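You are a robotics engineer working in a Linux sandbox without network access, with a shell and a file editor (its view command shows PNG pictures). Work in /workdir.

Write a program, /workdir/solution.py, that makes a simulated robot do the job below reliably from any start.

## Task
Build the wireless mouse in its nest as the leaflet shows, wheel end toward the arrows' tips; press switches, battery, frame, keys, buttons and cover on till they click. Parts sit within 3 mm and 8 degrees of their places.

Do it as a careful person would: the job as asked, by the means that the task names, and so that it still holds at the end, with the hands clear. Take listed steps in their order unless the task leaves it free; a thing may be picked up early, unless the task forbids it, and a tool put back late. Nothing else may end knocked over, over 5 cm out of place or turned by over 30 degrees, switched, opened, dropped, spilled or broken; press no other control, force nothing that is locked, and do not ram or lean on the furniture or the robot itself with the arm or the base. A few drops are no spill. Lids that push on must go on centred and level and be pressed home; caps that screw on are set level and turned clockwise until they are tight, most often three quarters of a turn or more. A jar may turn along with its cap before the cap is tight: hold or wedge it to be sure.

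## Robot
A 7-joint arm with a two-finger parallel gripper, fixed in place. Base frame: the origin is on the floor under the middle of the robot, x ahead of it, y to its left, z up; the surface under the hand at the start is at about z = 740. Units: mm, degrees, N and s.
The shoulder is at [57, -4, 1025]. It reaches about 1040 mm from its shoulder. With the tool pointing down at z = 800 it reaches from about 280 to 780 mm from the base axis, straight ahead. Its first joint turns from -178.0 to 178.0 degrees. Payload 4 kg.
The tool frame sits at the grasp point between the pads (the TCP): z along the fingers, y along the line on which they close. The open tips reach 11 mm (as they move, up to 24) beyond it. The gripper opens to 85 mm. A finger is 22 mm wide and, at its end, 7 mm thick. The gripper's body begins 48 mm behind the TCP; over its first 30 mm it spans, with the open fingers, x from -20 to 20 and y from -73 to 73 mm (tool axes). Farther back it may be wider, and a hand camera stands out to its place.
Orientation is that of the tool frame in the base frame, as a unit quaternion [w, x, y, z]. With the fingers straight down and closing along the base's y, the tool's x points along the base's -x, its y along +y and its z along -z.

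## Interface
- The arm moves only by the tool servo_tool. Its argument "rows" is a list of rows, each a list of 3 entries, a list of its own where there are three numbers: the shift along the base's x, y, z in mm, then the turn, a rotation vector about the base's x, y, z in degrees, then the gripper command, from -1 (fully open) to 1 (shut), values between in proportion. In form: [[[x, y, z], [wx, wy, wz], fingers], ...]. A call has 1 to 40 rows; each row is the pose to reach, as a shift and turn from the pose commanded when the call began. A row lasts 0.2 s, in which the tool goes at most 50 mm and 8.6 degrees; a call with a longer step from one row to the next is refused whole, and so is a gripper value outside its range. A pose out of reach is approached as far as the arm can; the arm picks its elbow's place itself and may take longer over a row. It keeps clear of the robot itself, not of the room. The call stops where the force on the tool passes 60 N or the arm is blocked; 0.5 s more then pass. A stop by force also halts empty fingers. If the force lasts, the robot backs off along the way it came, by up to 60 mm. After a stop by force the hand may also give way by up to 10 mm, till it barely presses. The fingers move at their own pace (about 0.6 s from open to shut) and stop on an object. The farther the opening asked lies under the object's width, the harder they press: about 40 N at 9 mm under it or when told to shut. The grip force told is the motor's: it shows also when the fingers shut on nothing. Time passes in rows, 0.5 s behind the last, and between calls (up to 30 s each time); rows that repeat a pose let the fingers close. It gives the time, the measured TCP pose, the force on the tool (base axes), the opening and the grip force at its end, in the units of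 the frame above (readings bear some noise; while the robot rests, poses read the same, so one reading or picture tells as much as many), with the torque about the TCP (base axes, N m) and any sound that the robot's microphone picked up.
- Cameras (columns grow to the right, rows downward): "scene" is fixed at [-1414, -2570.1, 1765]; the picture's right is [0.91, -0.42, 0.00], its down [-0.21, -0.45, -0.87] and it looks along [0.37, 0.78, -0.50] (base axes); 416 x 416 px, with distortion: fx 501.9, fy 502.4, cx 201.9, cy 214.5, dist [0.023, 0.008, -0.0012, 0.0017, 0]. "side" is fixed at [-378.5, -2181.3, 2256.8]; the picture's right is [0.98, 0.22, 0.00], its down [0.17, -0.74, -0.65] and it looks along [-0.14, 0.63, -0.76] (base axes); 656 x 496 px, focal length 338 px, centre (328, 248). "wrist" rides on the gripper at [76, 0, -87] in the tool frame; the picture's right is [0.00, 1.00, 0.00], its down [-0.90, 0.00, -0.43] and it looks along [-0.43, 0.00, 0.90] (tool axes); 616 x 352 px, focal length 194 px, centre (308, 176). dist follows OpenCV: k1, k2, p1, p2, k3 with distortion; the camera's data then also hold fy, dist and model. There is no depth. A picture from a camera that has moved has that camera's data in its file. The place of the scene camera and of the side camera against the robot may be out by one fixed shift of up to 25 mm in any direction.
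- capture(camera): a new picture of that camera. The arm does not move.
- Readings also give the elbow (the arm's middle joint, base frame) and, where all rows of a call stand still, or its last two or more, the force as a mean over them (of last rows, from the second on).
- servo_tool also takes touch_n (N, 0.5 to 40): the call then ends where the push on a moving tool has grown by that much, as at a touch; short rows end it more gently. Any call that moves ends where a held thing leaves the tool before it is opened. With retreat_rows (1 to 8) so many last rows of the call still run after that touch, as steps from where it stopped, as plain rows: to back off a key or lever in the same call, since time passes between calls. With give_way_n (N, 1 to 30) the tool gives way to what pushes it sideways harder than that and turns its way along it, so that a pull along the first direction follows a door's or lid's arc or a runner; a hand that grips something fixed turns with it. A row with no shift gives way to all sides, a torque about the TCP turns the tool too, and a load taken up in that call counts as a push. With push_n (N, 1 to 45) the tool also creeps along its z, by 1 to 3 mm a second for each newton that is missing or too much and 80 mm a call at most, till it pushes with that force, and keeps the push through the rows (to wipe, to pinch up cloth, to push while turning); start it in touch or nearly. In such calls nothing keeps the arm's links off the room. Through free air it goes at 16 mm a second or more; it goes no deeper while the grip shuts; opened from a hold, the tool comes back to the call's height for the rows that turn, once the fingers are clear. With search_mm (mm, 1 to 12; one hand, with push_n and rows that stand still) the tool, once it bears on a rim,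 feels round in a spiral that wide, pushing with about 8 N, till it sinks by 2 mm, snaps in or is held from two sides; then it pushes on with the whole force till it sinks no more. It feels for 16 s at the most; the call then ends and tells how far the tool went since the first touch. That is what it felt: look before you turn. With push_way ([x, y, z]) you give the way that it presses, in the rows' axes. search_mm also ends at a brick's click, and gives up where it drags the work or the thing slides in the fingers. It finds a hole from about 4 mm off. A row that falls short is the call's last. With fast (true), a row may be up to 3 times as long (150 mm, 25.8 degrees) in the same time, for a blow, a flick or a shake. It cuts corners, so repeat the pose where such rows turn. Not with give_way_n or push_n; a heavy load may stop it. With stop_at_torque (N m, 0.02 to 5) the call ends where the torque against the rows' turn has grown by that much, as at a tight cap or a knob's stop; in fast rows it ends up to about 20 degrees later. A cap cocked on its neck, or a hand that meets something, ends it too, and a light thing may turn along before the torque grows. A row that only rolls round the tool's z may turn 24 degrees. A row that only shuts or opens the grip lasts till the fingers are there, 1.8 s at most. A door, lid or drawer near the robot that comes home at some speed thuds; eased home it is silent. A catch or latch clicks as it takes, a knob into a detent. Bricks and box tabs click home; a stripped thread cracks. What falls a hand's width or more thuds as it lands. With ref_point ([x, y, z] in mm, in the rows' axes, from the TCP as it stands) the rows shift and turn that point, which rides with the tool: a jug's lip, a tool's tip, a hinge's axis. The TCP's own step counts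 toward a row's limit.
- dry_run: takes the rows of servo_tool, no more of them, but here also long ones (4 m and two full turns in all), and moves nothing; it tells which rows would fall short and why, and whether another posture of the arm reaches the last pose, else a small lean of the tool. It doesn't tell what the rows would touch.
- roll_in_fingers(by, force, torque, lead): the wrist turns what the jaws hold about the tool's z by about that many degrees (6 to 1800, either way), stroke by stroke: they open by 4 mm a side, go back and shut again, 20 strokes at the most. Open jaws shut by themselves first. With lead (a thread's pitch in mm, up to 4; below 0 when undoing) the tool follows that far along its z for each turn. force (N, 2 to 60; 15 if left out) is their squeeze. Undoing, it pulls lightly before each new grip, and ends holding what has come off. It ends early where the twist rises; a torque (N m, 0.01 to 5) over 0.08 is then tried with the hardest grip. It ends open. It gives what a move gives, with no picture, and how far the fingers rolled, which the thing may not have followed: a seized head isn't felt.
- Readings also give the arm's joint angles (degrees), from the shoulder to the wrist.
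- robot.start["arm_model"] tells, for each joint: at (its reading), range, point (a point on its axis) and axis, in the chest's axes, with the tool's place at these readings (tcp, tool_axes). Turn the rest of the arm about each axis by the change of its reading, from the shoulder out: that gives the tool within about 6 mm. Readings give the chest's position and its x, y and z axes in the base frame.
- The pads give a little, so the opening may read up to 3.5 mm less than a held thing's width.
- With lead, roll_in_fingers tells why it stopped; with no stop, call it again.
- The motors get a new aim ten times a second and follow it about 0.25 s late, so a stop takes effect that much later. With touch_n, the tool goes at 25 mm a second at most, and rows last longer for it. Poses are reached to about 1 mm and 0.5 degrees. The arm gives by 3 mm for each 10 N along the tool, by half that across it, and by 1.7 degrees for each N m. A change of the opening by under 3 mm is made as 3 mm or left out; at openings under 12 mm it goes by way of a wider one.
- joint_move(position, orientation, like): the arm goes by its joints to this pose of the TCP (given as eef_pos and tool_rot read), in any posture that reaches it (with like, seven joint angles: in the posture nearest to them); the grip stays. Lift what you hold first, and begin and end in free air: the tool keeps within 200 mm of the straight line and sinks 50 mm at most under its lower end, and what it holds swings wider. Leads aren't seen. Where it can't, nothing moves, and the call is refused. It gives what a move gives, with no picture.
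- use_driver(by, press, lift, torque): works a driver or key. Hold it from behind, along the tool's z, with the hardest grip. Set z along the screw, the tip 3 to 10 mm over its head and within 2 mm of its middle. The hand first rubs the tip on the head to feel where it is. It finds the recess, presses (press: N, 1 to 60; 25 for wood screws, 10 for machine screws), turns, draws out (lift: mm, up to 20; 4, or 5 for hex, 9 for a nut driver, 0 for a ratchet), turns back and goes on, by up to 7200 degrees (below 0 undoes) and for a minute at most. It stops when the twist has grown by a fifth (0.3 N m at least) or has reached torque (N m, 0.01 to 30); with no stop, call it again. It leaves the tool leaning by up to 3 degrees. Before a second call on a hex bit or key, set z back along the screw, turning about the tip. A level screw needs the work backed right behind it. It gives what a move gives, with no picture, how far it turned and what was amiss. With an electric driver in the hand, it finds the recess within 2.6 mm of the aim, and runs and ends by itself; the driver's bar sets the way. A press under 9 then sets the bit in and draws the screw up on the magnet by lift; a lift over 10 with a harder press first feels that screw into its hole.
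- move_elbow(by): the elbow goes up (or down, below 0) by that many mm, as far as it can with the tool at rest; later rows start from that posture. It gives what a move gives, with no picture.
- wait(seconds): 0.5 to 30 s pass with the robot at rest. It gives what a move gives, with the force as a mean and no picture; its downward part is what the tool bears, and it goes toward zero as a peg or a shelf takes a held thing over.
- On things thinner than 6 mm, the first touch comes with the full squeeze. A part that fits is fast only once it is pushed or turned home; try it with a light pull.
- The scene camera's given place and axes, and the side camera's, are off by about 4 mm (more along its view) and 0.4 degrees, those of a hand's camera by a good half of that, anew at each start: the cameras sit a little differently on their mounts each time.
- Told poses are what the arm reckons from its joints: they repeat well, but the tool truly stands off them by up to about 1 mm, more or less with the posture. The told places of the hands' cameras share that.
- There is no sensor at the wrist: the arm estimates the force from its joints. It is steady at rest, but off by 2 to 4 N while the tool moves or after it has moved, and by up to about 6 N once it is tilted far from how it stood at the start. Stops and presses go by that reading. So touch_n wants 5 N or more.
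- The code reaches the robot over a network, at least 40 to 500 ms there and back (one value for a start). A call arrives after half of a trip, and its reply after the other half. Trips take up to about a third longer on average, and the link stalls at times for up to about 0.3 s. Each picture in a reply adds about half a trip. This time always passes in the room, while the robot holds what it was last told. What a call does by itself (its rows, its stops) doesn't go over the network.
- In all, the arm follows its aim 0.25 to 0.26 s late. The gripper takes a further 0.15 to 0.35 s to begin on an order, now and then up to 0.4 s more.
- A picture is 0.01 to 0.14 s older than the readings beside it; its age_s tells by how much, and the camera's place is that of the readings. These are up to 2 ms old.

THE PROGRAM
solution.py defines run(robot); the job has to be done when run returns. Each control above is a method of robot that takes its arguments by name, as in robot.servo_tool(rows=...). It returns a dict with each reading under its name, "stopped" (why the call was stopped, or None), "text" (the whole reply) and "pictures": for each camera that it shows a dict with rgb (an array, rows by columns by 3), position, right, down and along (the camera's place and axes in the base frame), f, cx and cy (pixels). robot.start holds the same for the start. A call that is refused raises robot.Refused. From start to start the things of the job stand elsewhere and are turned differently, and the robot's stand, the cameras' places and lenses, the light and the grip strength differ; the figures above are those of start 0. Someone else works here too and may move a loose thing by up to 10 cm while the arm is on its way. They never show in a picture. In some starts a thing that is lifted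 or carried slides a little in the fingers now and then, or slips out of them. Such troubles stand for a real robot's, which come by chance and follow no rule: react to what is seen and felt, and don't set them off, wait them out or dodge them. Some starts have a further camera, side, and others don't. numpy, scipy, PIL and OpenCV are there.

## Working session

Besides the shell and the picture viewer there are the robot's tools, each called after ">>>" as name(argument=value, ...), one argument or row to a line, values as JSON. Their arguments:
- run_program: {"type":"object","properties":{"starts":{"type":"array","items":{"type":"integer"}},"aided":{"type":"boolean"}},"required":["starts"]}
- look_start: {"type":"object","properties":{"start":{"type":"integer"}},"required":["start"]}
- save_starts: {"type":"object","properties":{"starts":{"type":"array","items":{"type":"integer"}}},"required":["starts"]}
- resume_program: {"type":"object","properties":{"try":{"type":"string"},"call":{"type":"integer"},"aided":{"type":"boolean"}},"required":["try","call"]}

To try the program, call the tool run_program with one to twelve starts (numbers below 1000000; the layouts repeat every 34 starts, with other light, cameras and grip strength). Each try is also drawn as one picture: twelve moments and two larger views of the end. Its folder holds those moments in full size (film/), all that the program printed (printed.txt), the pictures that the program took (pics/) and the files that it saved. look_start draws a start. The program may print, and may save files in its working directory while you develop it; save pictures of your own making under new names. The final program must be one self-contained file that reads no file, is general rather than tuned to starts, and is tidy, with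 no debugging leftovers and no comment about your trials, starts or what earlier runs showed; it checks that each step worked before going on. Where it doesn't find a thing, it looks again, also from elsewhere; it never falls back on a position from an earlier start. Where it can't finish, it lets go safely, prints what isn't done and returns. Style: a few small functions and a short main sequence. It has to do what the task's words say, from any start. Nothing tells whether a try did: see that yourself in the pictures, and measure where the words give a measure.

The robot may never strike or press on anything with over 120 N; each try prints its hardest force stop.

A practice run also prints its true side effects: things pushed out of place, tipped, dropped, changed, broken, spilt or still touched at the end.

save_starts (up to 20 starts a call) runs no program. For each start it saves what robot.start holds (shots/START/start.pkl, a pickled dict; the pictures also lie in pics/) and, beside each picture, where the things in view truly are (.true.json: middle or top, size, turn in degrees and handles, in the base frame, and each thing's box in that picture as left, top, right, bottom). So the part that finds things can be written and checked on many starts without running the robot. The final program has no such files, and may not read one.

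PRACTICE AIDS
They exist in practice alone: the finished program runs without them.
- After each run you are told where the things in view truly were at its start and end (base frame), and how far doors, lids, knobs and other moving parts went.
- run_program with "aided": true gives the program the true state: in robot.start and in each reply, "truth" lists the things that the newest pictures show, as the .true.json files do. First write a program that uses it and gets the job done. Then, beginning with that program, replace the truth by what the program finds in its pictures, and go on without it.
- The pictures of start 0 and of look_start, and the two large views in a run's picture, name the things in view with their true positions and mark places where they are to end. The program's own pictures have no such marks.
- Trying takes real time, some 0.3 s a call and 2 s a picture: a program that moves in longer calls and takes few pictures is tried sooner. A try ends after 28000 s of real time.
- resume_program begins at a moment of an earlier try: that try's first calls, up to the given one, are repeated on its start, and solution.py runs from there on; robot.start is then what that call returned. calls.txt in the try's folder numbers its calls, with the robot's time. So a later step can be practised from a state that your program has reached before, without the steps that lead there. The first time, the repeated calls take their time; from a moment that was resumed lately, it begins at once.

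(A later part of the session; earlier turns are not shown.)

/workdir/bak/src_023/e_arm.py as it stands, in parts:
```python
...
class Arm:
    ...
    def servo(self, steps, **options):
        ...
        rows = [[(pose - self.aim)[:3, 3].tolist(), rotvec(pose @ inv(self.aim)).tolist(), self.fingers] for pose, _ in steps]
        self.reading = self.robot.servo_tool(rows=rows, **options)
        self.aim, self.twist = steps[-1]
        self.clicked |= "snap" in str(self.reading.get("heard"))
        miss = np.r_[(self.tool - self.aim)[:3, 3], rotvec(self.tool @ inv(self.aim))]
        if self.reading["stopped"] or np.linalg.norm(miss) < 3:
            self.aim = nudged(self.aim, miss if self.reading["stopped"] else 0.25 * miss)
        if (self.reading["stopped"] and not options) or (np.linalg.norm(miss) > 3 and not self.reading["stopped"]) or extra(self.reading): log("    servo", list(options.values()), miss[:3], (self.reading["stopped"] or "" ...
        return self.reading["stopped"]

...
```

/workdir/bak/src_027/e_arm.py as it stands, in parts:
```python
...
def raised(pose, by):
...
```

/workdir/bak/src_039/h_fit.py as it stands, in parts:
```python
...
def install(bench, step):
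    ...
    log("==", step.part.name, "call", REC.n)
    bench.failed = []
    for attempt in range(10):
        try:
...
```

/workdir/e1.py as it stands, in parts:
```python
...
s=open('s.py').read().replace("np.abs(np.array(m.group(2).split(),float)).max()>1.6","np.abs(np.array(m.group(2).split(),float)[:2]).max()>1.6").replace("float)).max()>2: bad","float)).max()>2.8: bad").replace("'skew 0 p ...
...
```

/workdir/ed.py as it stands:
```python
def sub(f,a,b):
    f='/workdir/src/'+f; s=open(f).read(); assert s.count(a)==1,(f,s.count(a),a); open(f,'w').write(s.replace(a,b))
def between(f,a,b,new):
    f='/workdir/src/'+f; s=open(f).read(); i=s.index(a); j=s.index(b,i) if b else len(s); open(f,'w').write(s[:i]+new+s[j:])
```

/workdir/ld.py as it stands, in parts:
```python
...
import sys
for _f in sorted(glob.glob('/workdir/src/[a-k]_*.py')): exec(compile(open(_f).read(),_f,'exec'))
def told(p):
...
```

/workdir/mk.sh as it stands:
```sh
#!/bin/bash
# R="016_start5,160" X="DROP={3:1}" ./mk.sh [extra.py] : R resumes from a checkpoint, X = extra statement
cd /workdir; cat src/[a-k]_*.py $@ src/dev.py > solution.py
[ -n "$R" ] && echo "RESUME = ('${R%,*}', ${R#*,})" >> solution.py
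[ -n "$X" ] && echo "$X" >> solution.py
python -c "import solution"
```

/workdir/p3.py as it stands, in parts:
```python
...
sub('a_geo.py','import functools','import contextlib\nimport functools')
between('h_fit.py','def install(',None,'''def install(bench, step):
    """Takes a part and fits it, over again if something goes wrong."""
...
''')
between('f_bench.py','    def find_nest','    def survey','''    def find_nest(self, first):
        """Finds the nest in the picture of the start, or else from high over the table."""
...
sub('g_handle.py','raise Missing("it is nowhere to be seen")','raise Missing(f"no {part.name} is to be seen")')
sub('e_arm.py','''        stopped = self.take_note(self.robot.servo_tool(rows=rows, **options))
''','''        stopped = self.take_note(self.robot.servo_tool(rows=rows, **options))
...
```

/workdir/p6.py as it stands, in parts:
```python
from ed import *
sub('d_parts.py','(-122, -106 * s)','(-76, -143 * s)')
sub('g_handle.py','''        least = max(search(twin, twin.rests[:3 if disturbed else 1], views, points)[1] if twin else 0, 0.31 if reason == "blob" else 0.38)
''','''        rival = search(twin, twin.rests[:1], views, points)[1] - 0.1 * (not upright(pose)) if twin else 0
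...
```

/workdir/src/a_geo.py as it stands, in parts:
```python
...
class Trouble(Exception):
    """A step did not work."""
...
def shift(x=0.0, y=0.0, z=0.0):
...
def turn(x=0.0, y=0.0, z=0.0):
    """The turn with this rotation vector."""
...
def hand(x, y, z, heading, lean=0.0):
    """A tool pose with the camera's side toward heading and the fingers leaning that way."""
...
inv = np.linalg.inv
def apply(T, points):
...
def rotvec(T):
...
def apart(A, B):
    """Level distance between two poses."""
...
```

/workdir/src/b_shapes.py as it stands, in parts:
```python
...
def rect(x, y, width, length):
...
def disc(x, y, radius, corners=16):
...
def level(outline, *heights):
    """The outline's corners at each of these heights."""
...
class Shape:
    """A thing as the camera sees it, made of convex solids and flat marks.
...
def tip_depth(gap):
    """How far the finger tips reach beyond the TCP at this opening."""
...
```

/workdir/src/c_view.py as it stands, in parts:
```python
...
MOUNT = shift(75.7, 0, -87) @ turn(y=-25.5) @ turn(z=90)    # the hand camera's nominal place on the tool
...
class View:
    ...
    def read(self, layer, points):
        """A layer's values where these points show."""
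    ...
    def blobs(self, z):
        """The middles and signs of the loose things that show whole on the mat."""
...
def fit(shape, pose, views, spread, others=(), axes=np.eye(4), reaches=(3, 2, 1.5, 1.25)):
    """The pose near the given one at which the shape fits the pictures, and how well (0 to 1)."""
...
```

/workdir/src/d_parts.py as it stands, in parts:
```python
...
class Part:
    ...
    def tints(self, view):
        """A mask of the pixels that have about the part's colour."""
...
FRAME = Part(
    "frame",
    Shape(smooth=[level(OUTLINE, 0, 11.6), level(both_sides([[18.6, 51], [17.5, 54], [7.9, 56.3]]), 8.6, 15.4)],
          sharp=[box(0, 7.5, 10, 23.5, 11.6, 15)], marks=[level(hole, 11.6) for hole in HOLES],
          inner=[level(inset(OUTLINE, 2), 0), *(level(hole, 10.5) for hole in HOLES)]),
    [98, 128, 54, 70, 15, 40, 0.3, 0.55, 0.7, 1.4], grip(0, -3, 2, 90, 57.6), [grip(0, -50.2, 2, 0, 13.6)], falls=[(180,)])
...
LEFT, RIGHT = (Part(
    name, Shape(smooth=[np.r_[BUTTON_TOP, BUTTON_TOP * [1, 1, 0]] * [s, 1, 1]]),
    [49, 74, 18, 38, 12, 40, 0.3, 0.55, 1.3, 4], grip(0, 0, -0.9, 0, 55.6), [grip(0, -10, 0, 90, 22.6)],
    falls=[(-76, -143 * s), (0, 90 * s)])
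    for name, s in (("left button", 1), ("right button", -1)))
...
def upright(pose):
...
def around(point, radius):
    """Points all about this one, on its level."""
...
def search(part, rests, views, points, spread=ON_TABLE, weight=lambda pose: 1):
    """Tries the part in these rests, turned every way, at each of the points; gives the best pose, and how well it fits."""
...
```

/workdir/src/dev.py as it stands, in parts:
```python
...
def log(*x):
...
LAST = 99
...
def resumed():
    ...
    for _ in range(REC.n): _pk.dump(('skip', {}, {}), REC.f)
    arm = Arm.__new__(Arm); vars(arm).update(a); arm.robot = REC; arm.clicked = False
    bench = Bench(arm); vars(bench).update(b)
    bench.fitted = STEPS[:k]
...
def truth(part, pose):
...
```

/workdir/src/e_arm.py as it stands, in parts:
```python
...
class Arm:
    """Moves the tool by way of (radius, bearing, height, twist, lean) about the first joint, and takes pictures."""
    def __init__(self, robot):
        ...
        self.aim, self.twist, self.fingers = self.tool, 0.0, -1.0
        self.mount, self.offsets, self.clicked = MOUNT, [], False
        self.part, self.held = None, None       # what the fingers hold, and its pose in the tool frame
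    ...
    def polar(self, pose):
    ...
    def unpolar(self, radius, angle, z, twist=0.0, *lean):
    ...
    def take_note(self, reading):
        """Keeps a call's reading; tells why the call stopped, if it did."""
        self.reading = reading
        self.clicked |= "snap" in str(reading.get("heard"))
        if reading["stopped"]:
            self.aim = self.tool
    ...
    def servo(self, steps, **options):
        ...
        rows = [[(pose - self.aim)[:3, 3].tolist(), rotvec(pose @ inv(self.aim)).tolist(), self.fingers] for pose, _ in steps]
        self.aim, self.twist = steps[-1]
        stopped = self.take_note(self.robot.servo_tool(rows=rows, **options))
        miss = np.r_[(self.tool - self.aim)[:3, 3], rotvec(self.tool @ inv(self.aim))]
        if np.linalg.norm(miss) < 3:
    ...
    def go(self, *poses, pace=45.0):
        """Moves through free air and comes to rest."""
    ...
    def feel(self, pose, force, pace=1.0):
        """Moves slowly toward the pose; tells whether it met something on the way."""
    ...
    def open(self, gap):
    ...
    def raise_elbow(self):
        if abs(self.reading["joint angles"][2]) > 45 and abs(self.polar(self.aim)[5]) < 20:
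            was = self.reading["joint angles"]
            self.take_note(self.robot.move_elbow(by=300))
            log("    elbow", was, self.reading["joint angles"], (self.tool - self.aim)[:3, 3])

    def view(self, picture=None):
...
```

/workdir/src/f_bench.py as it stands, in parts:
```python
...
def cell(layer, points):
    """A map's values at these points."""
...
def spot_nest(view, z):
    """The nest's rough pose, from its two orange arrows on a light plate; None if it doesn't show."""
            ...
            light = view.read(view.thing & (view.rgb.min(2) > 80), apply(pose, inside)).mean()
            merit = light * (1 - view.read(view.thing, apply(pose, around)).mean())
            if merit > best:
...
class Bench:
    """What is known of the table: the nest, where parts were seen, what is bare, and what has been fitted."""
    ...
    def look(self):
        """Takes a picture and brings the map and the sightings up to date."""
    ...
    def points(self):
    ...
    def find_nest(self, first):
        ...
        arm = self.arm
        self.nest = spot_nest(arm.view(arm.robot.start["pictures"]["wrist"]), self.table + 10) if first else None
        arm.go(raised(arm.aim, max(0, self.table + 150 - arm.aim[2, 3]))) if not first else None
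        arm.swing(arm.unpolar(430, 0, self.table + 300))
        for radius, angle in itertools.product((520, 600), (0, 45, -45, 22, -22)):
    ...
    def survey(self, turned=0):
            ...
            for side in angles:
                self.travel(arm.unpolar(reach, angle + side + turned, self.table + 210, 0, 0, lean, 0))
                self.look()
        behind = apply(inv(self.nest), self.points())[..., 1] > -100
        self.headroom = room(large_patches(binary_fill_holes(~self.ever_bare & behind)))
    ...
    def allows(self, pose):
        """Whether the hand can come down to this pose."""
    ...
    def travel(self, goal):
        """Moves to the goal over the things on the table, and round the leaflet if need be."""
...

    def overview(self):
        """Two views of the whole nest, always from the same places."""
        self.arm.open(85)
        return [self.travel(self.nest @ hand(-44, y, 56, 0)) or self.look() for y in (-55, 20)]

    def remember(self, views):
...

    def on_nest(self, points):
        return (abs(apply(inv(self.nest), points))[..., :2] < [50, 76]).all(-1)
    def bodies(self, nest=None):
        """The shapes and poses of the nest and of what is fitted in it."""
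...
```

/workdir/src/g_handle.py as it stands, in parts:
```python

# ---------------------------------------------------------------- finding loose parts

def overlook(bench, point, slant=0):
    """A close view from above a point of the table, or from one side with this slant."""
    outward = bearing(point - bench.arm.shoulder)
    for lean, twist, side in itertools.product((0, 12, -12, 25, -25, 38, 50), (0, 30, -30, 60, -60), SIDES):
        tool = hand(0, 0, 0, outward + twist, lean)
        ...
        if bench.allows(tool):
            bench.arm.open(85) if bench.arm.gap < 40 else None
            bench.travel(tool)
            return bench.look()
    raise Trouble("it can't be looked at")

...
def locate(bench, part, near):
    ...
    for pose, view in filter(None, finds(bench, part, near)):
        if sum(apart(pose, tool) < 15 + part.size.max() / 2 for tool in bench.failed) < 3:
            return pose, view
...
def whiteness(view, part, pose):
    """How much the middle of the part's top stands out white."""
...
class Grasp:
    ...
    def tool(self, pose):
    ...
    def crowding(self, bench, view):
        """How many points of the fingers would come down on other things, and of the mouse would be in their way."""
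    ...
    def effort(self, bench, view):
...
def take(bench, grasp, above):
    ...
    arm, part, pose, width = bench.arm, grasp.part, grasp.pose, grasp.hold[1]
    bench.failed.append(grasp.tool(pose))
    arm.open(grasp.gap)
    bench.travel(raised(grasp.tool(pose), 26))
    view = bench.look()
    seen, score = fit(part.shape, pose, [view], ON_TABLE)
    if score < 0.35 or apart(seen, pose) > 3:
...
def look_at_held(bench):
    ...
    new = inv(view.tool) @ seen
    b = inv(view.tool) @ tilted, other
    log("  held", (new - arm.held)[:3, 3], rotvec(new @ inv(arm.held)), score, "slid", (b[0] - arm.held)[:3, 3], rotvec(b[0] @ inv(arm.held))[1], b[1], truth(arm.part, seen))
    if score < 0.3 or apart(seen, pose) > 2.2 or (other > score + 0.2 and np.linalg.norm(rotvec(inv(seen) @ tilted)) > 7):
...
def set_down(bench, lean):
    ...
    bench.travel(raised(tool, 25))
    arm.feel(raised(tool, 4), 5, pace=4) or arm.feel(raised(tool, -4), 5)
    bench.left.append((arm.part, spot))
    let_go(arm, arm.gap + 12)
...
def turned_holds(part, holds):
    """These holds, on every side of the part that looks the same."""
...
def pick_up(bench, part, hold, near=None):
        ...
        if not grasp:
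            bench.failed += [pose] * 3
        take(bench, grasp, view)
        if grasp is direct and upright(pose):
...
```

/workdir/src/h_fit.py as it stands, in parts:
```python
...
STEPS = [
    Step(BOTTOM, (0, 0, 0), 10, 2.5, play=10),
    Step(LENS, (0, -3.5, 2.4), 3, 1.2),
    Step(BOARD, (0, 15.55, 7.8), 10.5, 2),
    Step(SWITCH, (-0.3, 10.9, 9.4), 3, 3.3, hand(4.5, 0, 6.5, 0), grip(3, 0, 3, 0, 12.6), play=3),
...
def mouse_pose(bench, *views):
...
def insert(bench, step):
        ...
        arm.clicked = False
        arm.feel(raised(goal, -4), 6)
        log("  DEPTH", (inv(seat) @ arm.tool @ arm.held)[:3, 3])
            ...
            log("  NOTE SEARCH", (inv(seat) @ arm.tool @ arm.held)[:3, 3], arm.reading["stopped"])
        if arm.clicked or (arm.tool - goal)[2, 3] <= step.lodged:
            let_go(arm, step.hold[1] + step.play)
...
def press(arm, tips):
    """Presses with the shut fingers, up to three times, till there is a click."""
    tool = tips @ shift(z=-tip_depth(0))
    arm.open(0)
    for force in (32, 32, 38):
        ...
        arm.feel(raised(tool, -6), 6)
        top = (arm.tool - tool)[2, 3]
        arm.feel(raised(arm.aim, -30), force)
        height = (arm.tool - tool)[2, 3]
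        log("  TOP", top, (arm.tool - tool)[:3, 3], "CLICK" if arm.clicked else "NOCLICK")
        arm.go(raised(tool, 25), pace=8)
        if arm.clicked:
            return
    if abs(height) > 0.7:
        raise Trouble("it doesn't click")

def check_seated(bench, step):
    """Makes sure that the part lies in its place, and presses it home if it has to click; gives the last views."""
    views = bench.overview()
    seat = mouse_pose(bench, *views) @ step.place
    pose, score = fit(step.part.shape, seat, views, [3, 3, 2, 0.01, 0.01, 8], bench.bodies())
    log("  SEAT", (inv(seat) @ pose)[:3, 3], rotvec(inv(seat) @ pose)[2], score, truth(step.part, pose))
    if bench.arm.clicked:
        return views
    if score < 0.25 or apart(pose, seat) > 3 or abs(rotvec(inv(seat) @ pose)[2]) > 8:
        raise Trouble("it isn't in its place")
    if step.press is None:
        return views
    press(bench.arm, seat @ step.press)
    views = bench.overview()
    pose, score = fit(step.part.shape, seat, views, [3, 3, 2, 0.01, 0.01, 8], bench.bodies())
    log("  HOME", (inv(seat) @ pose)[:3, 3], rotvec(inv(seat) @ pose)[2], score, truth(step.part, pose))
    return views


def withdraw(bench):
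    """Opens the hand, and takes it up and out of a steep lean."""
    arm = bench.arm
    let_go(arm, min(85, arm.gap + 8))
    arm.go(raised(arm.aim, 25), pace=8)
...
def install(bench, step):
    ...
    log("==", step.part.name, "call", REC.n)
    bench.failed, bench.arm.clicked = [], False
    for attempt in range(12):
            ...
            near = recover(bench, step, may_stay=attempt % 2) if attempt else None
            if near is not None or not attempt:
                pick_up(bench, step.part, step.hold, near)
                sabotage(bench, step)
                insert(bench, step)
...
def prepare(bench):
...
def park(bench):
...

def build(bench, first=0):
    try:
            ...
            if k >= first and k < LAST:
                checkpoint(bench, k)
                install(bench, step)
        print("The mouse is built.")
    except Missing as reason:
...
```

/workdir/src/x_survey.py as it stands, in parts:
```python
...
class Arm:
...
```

```bash
cd /workdir && cat > e2.py <<'EOF'
from ed import *
sub('e_arm.py','self.mount, self.offsets, self.clicked = MOUNT, [], False','self.mount, self.offsets = MOUNT, []\n        self.clicks = 0                         # catches heard to snap in, less those heard to pop out')
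sub('e_arm.py','''        self.clicked |= "snap" in str(reading.get("heard"))
''','''        heard = str(reading.get("heard"))
        self.clicks += heard.count("snap") - heard.count("pop")
''')
sub('f_bench.py','''    def on_nest(self, points):''','''    def spare_clicks(self):
        """How many clicks more have been heard than the fitted parts account for."""
        return self.arm.clicks - sum(step.press is not None for step in self.fitted)

    def on_nest(self, points):''')
sub('h_fit.py','''        arm.clicked = False
        arm.feel''','''        arm.feel''')
sub('h_fit.py','if arm.clicked or (arm.tool','if bench.spare_clicks() > 0 or (arm.tool')
sub('h_fit.py','''    tool = tips @ shift(z=-tip_depth(0))
''','''    tool, clicks = tips @ shift(z=-tip_depth(0)), arm.clicks
''')
sub('h_fit.py','"CLICK" if arm.clicked else','"CLICK" if arm.clicks > clicks else')
sub('h_fit.py','''        if arm.clicked:
            return
''','''        if arm.clicks > clicks:
            return
''')
sub('h_fit.py','    if bench.arm.clicked:\n','    if bench.spare_clicks() > 0:\n')
sub('h_fit.py','bench.failed, bench.arm.clicked = [], False','bench.failed = []')
sub('h_fit.py','''def withdraw(bench):''','''def press_again(bench):
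    """If a catch has come undone: presses the fitted parts that the frame doesn't cover, till it has clicked again."""
    parts = [step.part for step in bench.fitted]
    first = min(parts.index(FRAME) + 1, len(parts) - 1) if FRAME in parts else 0
    for step in reversed(bench.fitted[first:]):
        if step.press is not None and bench.spare_clicks() < 0:
            log("  NOTE press again", step.part.name)
            tips = bench.nest @ step.place @ step.press
            bench.travel(raised(tips, 50))
            with contextlib.suppress(Trouble):
                press(bench.arm, tips)


def withdraw(bench):''')
sub('h_fit.py','''        withdraw(bench)
        if not (found''','''        withdraw(bench)
        if bench.spare_clicks() > 0:
            return None
        if not (found''')
sub('h_fit.py','''            if near is not None or not attempt:
''','''            if near is not None or not attempt:
                press_again(bench)
''')
sub('h_fit.py','''        print("The mouse is built.")''','''        print("The mouse is built." if bench.spare_clicks() >= 0 else "All parts are in, but one of them hasn't clicked home.")''')
sub('dev.py','arm.clicked = False','arm.clicks = sum(s.press is not None for s in STEPS[:k])')
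EOF
python e2.py; grep -n "clicked" src/[a-k]*.py; ./mk.sh; sed -n '/^def recover/,/^def prepare/p' src/h_fit.py
```

```text
src/h_fit.py:109:    """If a catch has come undone: presses the fitted parts that the frame doesn't cover, till it has clicked again."""
src/h_fit.py:223:        print("The mouse is built." if bench.spare_clicks() >= 0 else "All parts are in, but one of them hasn't clicked home.")
def recover(bench, step, may_stay):
    """After a mishap: gets the part onto the table, and gives the point about which it should be.

    If it may stay, and lies in its place, it is left there and no point is given.
    """
    arm, part = bench.arm, step.part
    if not arm.part:
        bench.left.append((part, np.r_[arm.tool[:2, 3], bench.table]))
        withdraw(bench)
        if bench.spare_clicks() > 0:
            return None
        if not (found := examine_nest(bench, part)):
            return bench.left[-1][1]
        pose, view = found
        if may_stay and lies_in_place(bench, step, pose, view):
            log("  NOTE stays")
            return None
        take(bench, easiest(bench, view, part, pose, moving_holds(part, pose, 30), range(-45, 46, 15)), view)
    return put_back(bench)


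def install(bench, step):
    """Takes a part and fits it, over again if something goes wrong."""
    log("==", step.part.name, "call", REC.n)
    bench.failed = []
    for attempt in range(12):
        try:
            near = recover(bench, step, may_stay=attempt % 2) if attempt else None
            if near is not None or not attempt:
                press_again(bench)
                pick_up(bench, step.part, step.hold, near)
                sabotage(bench, step)
                insert(bench, step)
            views = check_seated(bench, step)
            bench.fitted.append(step)
            return bench.remember(views)
        except Trouble as trouble:
            log("  TROUBLE", REC.n, trouble, "t", bench.arm.reading["clock"], "in nest", (inv(bench.nest) @ bench.arm.tool)[:3, 3])
            reason = trouble
    raise Missing(f"the {step.part.name} couldn't be fitted: {reason}")


def prepare(bench):
```

```bash
cd /workdir && cat > e2.py <<'EOF'
from ed import *
sub('e_arm.py','''            was = self.reading["joint angles"]
''','')
sub('e_arm.py','''            log("    elbow", was, self.reading["joint angles"], (self.tool - self.aim)[:3, 3])
''','')
sub('f_bench.py','''        self.nest = spot_nest(arm.view(arm.robot.start["pictures"]["wrist"]), self.table + 10) if first else None
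        arm.go(raised(arm.aim, max(0, self.table + 150 - arm.aim[2, 3]))) if not first else None
''','''        if first:
            self.nest = spot_nest(arm.view(arm.robot.start["pictures"]["wrist"]), self.table + 10)
        else:
            self.nest = None
            arm.go(raised(arm.aim, max(0, self.table + 150 - arm.aim[2, 3])))
''')
sub('f_bench.py','''        return [self.travel(self.nest @ hand(-44, y, 56, 0)) or self.look() for y in (-55, 20)]
''','''        return [self.look_from(self.nest @ hand(-44, y, 56, 0)) for y in (-55, 20)]
''')
sub('f_bench.py','''    def overview(self):''','''    def look_from(self, pose):
        self.travel(pose)
        return self.look()

    def overview(self):''')
sub('f_bench.py','''                self.travel(arm.unpolar(reach, angle + side + turned, self.table + 210, 0, 0, lean, 0))
                self.look()
''','''                self.look_from(arm.unpolar(reach, angle + side + turned, self.table + 210, 0, 0, lean, 0))
''')
sub('g_handle.py','''            bench.arm.open(85) if bench.arm.gap < 40 else None
            bench.travel(tool)
            return bench.look()
''','''            if bench.arm.gap < 40:
                bench.arm.open(85)
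            return bench.look_from(tool)
''')
sub('g_handle.py','''            bench.travel(tool)
            view = bench.look()
            white''','''            view = bench.look_from(tool)
            white''')
sub('g_handle.py','''    bench.travel(raised(grasp.tool(pose), 26))
    view = bench.look()
''','''    view = bench.look_from(raised(grasp.tool(pose), 26))
''')
sub('g_handle.py','''    b = inv(view.tool) @ tilted, other
''','')
sub('g_handle.py','''"slid", (b[0] - arm.held)[:3, 3], rotvec(b[0] @ inv(arm.held))[1], b[1], truth''','''"slid", rotvec(inv(view.tool) @ tilted @ inv(arm.held))[1], other, truth''')
sub('g_handle.py','''    arm.feel(raised(tool, 4), 5, pace=4) or arm.feel(raised(tool, -4), 5)
''','''    if not arm.feel(raised(tool, 4), 5, pace=4):
        arm.feel(raised(tool, -4), 5)
''')
sub('g_handle.py','''            bench.failed += [pose] * 3
''','''            bench.failed.extend(PATIENCE * [pose])
''')
sub('g_handle.py','for tool in bench.failed) < 3:','for tool in bench.failed) < PATIENCE:')
sub('g_handle.py','''finding loose parts

''','''finding loose parts

PATIENCE = 3    # after so many failed grasps at one part, another of its kind is preferred


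''')
sub('h_fit.py','''        top = (arm.tool - tool)[2, 3]
''','''        log("  TOP", (arm.tool - tool)[2, 3])
''')
sub('h_fit.py','''log("  TOP", top, (arm''','''log("  PRESSED", (arm''')
between('h_fit.py','def check_seated','def press_again','''def check_seated(bench, step):
    """Makes sure that the part lies in its place, and presses it home if it has to click; gives the last views."""
    views = bench.overview()
    if bench.spare_clicks() > 0:
        return views
    seat = mouse_pose(bench, *views) @ step.place
    pose, score = fit(step.part.shape, seat, views, [3, 3, 2, 0.01, 0.01, 8], bench.bodies())
    log("  SEAT", (inv(seat) @ pose)[:3, 3], rotvec(inv(seat) @ pose)[2], score, truth(step.part, pose))
    if score < 0.25 or apart(pose, seat) > 3 or abs(rotvec(inv(seat) @ pose)[2]) > 8:
        raise Trouble("it isn't in its place")
    if step.press is None:
        return views
    press(bench.arm, seat @ step.press)
    return bench.overview()


''')
EOF
python e2.py; ./mk.sh; cat > fin.py <<'EOF'
# builds the tidy final program from src/ -> final.py
import ast, glob, re, sys
s = ''.join(open(f).read() for f in sorted(glob.glob('/workdir/src/[a-k]_*.py')))
def dev(n):
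    if isinstance(n, ast.Expr) and isinstance(n.value, ast.Call) and getattr(n.value.func, 'id', '') in ('log', 'sabotage', 'checkpoint'): return True
    return isinstance(n, ast.If) and not n.orelse and all(map(dev, n.body))
kill = set()
for n in ast.walk(ast.parse(s)):
    if isinstance(n, ast.stmt) and dev(n): kill |= set(range(n.lineno, n.end_lineno + 1))
s = '\n'.join(l.rstrip() for i, l in enumerate(s.split('\n'), 1) if i not in kill)
s = s[:s.index('def build(bench')] + open('/workdir/src/z_main.txt').read()
open('/workdir/final.py', 'w').write(s)
for i, l in enumerate(s.split('\n'), 1):
    if len(l) > 130 or re.search(r'\b(log|truth|REC|LAST|extra)\b', l): print(i, len(l), l)
print(len(s.split('\n')), 'lines')
EOF
cat > src/z_main.txt <<'EOF'
def run(robot):
    bench = Bench(Arm(robot))
    try:
        prepare(bench)
        for step in STEPS:
            install(bench, step)
        print("The mouse is built." if bench.spare_clicks() >= 0 else "All parts are in, but one of them hasn't clicked home.")
    except Missing as reason:
        print(f"Stopped: {reason}. Not fitted:", ", ".join(step.part.name for step in STEPS[len(bench.fitted):]))
    park(bench)
EOF
python fin.py; python -m pyflakes final.py 2>&1 | head
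```

```text
404 135     "wheel", Shape(smooth=[apply(turn(y=90), level(disc(0, 0, radius, 24), -half, half)) for radius, half in ((12.9, 3.4), (1.5, 9))]),
416 136 HOLES = [both_sides([[12.5, -43.4], [15.7, -42.1], [16.9, -39], [16.9, -15.7], [15.7, -12.6], [12.5, -11.3]]), rect(0, 33.4, 9.3, 28.2)]
664 135     _, _, stats, middles = cv2.connectedComponentsWithStats(((red > 1.22 * blue) & (red > 1.12 * green) & (red > 90)).astype(np.uint8))
667 131     around = level([p for p in itertools.product(range(-60, 61, 20), range(-88, 89, 22)) if abs(p[0]) == 60 or abs(p[1]) == 88], 0)
882 136     places = [("blob", around(np.r_[middle[:2], bench.table], 14)) for middle in sorted(blobs, key=lambda m: np.linalg.norm(m - point))]
886 132         places.append(("new", points[cell(bench.ever_bare, points) & view.read(view.loose & part.tints(view), points + [0, 0, 3])]))
1023 131         return self.crowding(bench, view) + 8 * sum(np.linalg.norm((tool - old)[:3] * [12, 12, 12, 1]) < 4 for old in bench.failed)
1033 136     best = min((grasp for grasp in grasps if bench.allows(grasp.tool(pose))), key=lambda grasp: grasp.effort(bench, view), default=None)
1070 131     seen, score = fit(arm.part.shape, pose, [view], [2, 0.3, 1 if arm.part in (LEFT, RIGHT) else 0.1, 0.3, 0.3, 2], axes=view.tool)
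1165 142         depths = {max(heights.min() + 0.8, middle[2] - 5), middle[2] - 1.5, max(middle[2] - 1.5, heights.max() - (3.8 if part.spot else 7.5))}
1180 132         holds = turned_holds(part, [hold]) if upright(pose) else (rolling_holds if roll else tipping_holds)(part, pose, bench.table)
1320 134     return (np.linalg.norm(off[:2, 3]) < 2.5 and off[2, 3] < step.lodged + 1 and (not part.spot or whiteness(view, part, pose) > 0.15)
1405 lines
python3.13: No module named pyflakes
```

```bash
cd /workdir && cat > e2.py <<'EOF'
from ed import *
sub('e_arm.py','''        self.aim, self.twist = steps[-1]
        stopped = self.take_note(self.robot.servo_tool(rows=rows, **options))
''','''        try:
            reading = self.robot.servo_tool(rows=rows, **options)
        except self.robot.Refused as refusal:
            raise Trouble(refusal) from None
        self.aim, self.twist = steps[-1]
        stopped = self.take_note(reading)
''')
sub('d_parts.py','''    "wheel", Shape(smooth=[apply(turn(y=90), level(disc(0, 0, radius, 24), -half, half)) for radius, half in ((12.9, 3.4), (1.5, 9))]),
''','''    "wheel",
    Shape(smooth=[apply(turn(y=90), level(disc(0, 0, radius, 24), -half, half)) for radius, half in ((12.9, 3.4), (1.5, 9))]),
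''')
sub('d_parts.py','[12.5, -11.3]]), rect(0, 33.4, 9.3, 28.2)]','[12.5, -11.3]]),\n         rect(0, 33.4, 9.3, 28.2)]')
sub('f_bench.py','''    _, _, stats, middles = cv2.connectedComponentsWithStats(((red > 1.22 * blue) & (red > 1.12 * green) & (red > 90)).astype(np.uint8))
''','''    orange = (red > 1.22 * blue) & (red > 1.12 * green) & (red > 90)
    _, _, stats, middles = cv2.connectedComponentsWithStats(orange.astype(np.uint8))
''')
sub('f_bench.py','''    around = level([p for p in itertools.product(range(-60, 61, 20), range(-88, 89, 22)) if abs(p[0]) == 60 or abs(p[1]) == 88], 0)
''','''    beside = level([(x, y) for x in range(-60, 61, 20) for y in range(-88, 89, 22) if abs(x) == 60 or abs(y) == 88], 0)
''')
sub('f_bench.py','apply(pose, around)','apply(pose, beside)')
sub('g_handle.py','''    places = [("blob", around(np.r_[middle[:2], bench.table], 14)) for middle in sorted(blobs, key=lambda m: np.linalg.norm(m - point))]
    places = places or [("point", around(point, 14))]
''','''    blobs.sort(key=lambda middle: np.linalg.norm(middle - point))
    places = [("blob", around(np.r_[middle[:2], bench.table], 14)) for middle in blobs] or [("point", around(point, 14))]
''')
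sub('g_handle.py','''        places.append(("new", points[cell(bench.ever_bare, points) & view.read(view.loose & part.tints(view), points + [0, 0, 3])]))
''','''        new = cell(bench.ever_bare, points) & view.read(view.loose & part.tints(view), points + [0, 0, 3])
        places.append(("new", points[new]))
''')
sub('g_handle.py','''        return self.crowding(bench, view) + 8 * sum(np.linalg.norm((tool - old)[:3] * [12, 12, 12, 1]) < 4 for old in bench.failed)
''','''        failures = sum(np.linalg.norm((tool - old)[:3] * [12, 12, 12, 1]) < 4 for old in bench.failed)
        return self.crowding(bench, view) + 8 * failures
''')
sub('g_handle.py','''    best = min((grasp for grasp in grasps if bench.allows(grasp.tool(pose))), key=lambda grasp: grasp.effort(bench, view), default=None)
    if best: log("  grasp skew", best.skew, "play", best.play, "crowd", best.crowding(bench, view), bench.arm.polar(best.tool(pose))[[0, 3, 5]], best.hold[1])
    return best
''','''    grasps = [grasp for grasp in grasps if bench.allows(grasp.tool(pose))]
    return min(grasps, key=lambda grasp: grasp.effort(bench, view), default=None)
''')
sub('g_handle.py','''    bench.failed.append(grasp.tool(pose))
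''','''    log("  grasp skew", grasp.skew, "play", grasp.play, "crowd", grasp.crowding(bench, above), arm.polar(grasp.tool(pose))[[0, 3, 5]], width)
    bench.failed.append(grasp.tool(pose))
''')
sub('g_handle.py','''    seen, score = fit(arm.part.shape, pose, [view], [2, 0.3, 1 if arm.part in (LEFT, RIGHT) else 0.1, 0.3, 0.3, 2], axes=view.tool)
''','''    spread = [2, 0.3, 1 if arm.part in (LEFT, RIGHT) else 0.1, 0.3, 0.3, 2]
    seen, score = fit(arm.part.shape, pose, [view], spread, axes=view.tool)
''')
sub('g_handle.py','''        depths = {max(heights.min() + 0.8, middle[2] - 5), middle[2] - 1.5, max(middle[2] - 1.5, heights.max() - (3.8 if part.spot else 7.5))}
''','''        shallow = heights.max() - (3.8 if part.spot else 7.5)
        depths = {max(heights.min() + 0.8, middle[2] - 5), middle[2] - 1.5, max(middle[2] - 1.5, shallow)}
''')
sub('g_handle.py','''        holds = turned_holds(part, [hold]) if upright(pose) else (rolling_holds if roll else tipping_holds)(part, pose, bench.table)
''','''        righting_holds = rolling_holds if roll else tipping_holds
        holds = turned_holds(part, [hold]) if upright(pose) else righting_holds(part, pose, bench.table)
''')
sub('h_fit.py','''    return (np.linalg.norm(off[:2, 3]) < 2.5 and off[2, 3] < step.lodged + 1 and (not part.spot or whiteness(view, part, pose) > 0.15)
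            and min(np.linalg.norm(rotvec(off @ turn(z=angle))) for angle in part.turns) < 16)
''','''    askew = min(np.linalg.norm(rotvec(off @ turn(z=angle))) for angle in part.turns)
    face_up = not part.spot or whiteness(view, part, pose) > 0.15
    return np.linalg.norm(off[:2, 3]) < 2.5 and off[2, 3] < step.lodged + 1 and askew < 16 and face_up
''')
EOF
python e2.py; cat > src/z_main.txt <<'EOF'
def report(bench):
    if len(bench.fitted) < len(STEPS):
        print("Not fitted:", ", ".join(step.part.name for step in STEPS[len(bench.fitted):]))
    elif bench.spare_clicks() < 0:
        print("All parts are in, but one of them hasn't clicked home.")
    else:
        print("The mouse is built.")


def run(robot):
    bench = Bench(Arm(robot))
    try:
        prepare(bench)
        for step in STEPS:
            install(bench, step)
    except Exception as reason:
        print(f"Stopped: {reason}.")
    park(bench)
    report(bench)
EOF
python fin.py; ./mk.sh; mkdir -p bak/src_043; cp src/* bak/src_043/
```

```text
1427 lines
```

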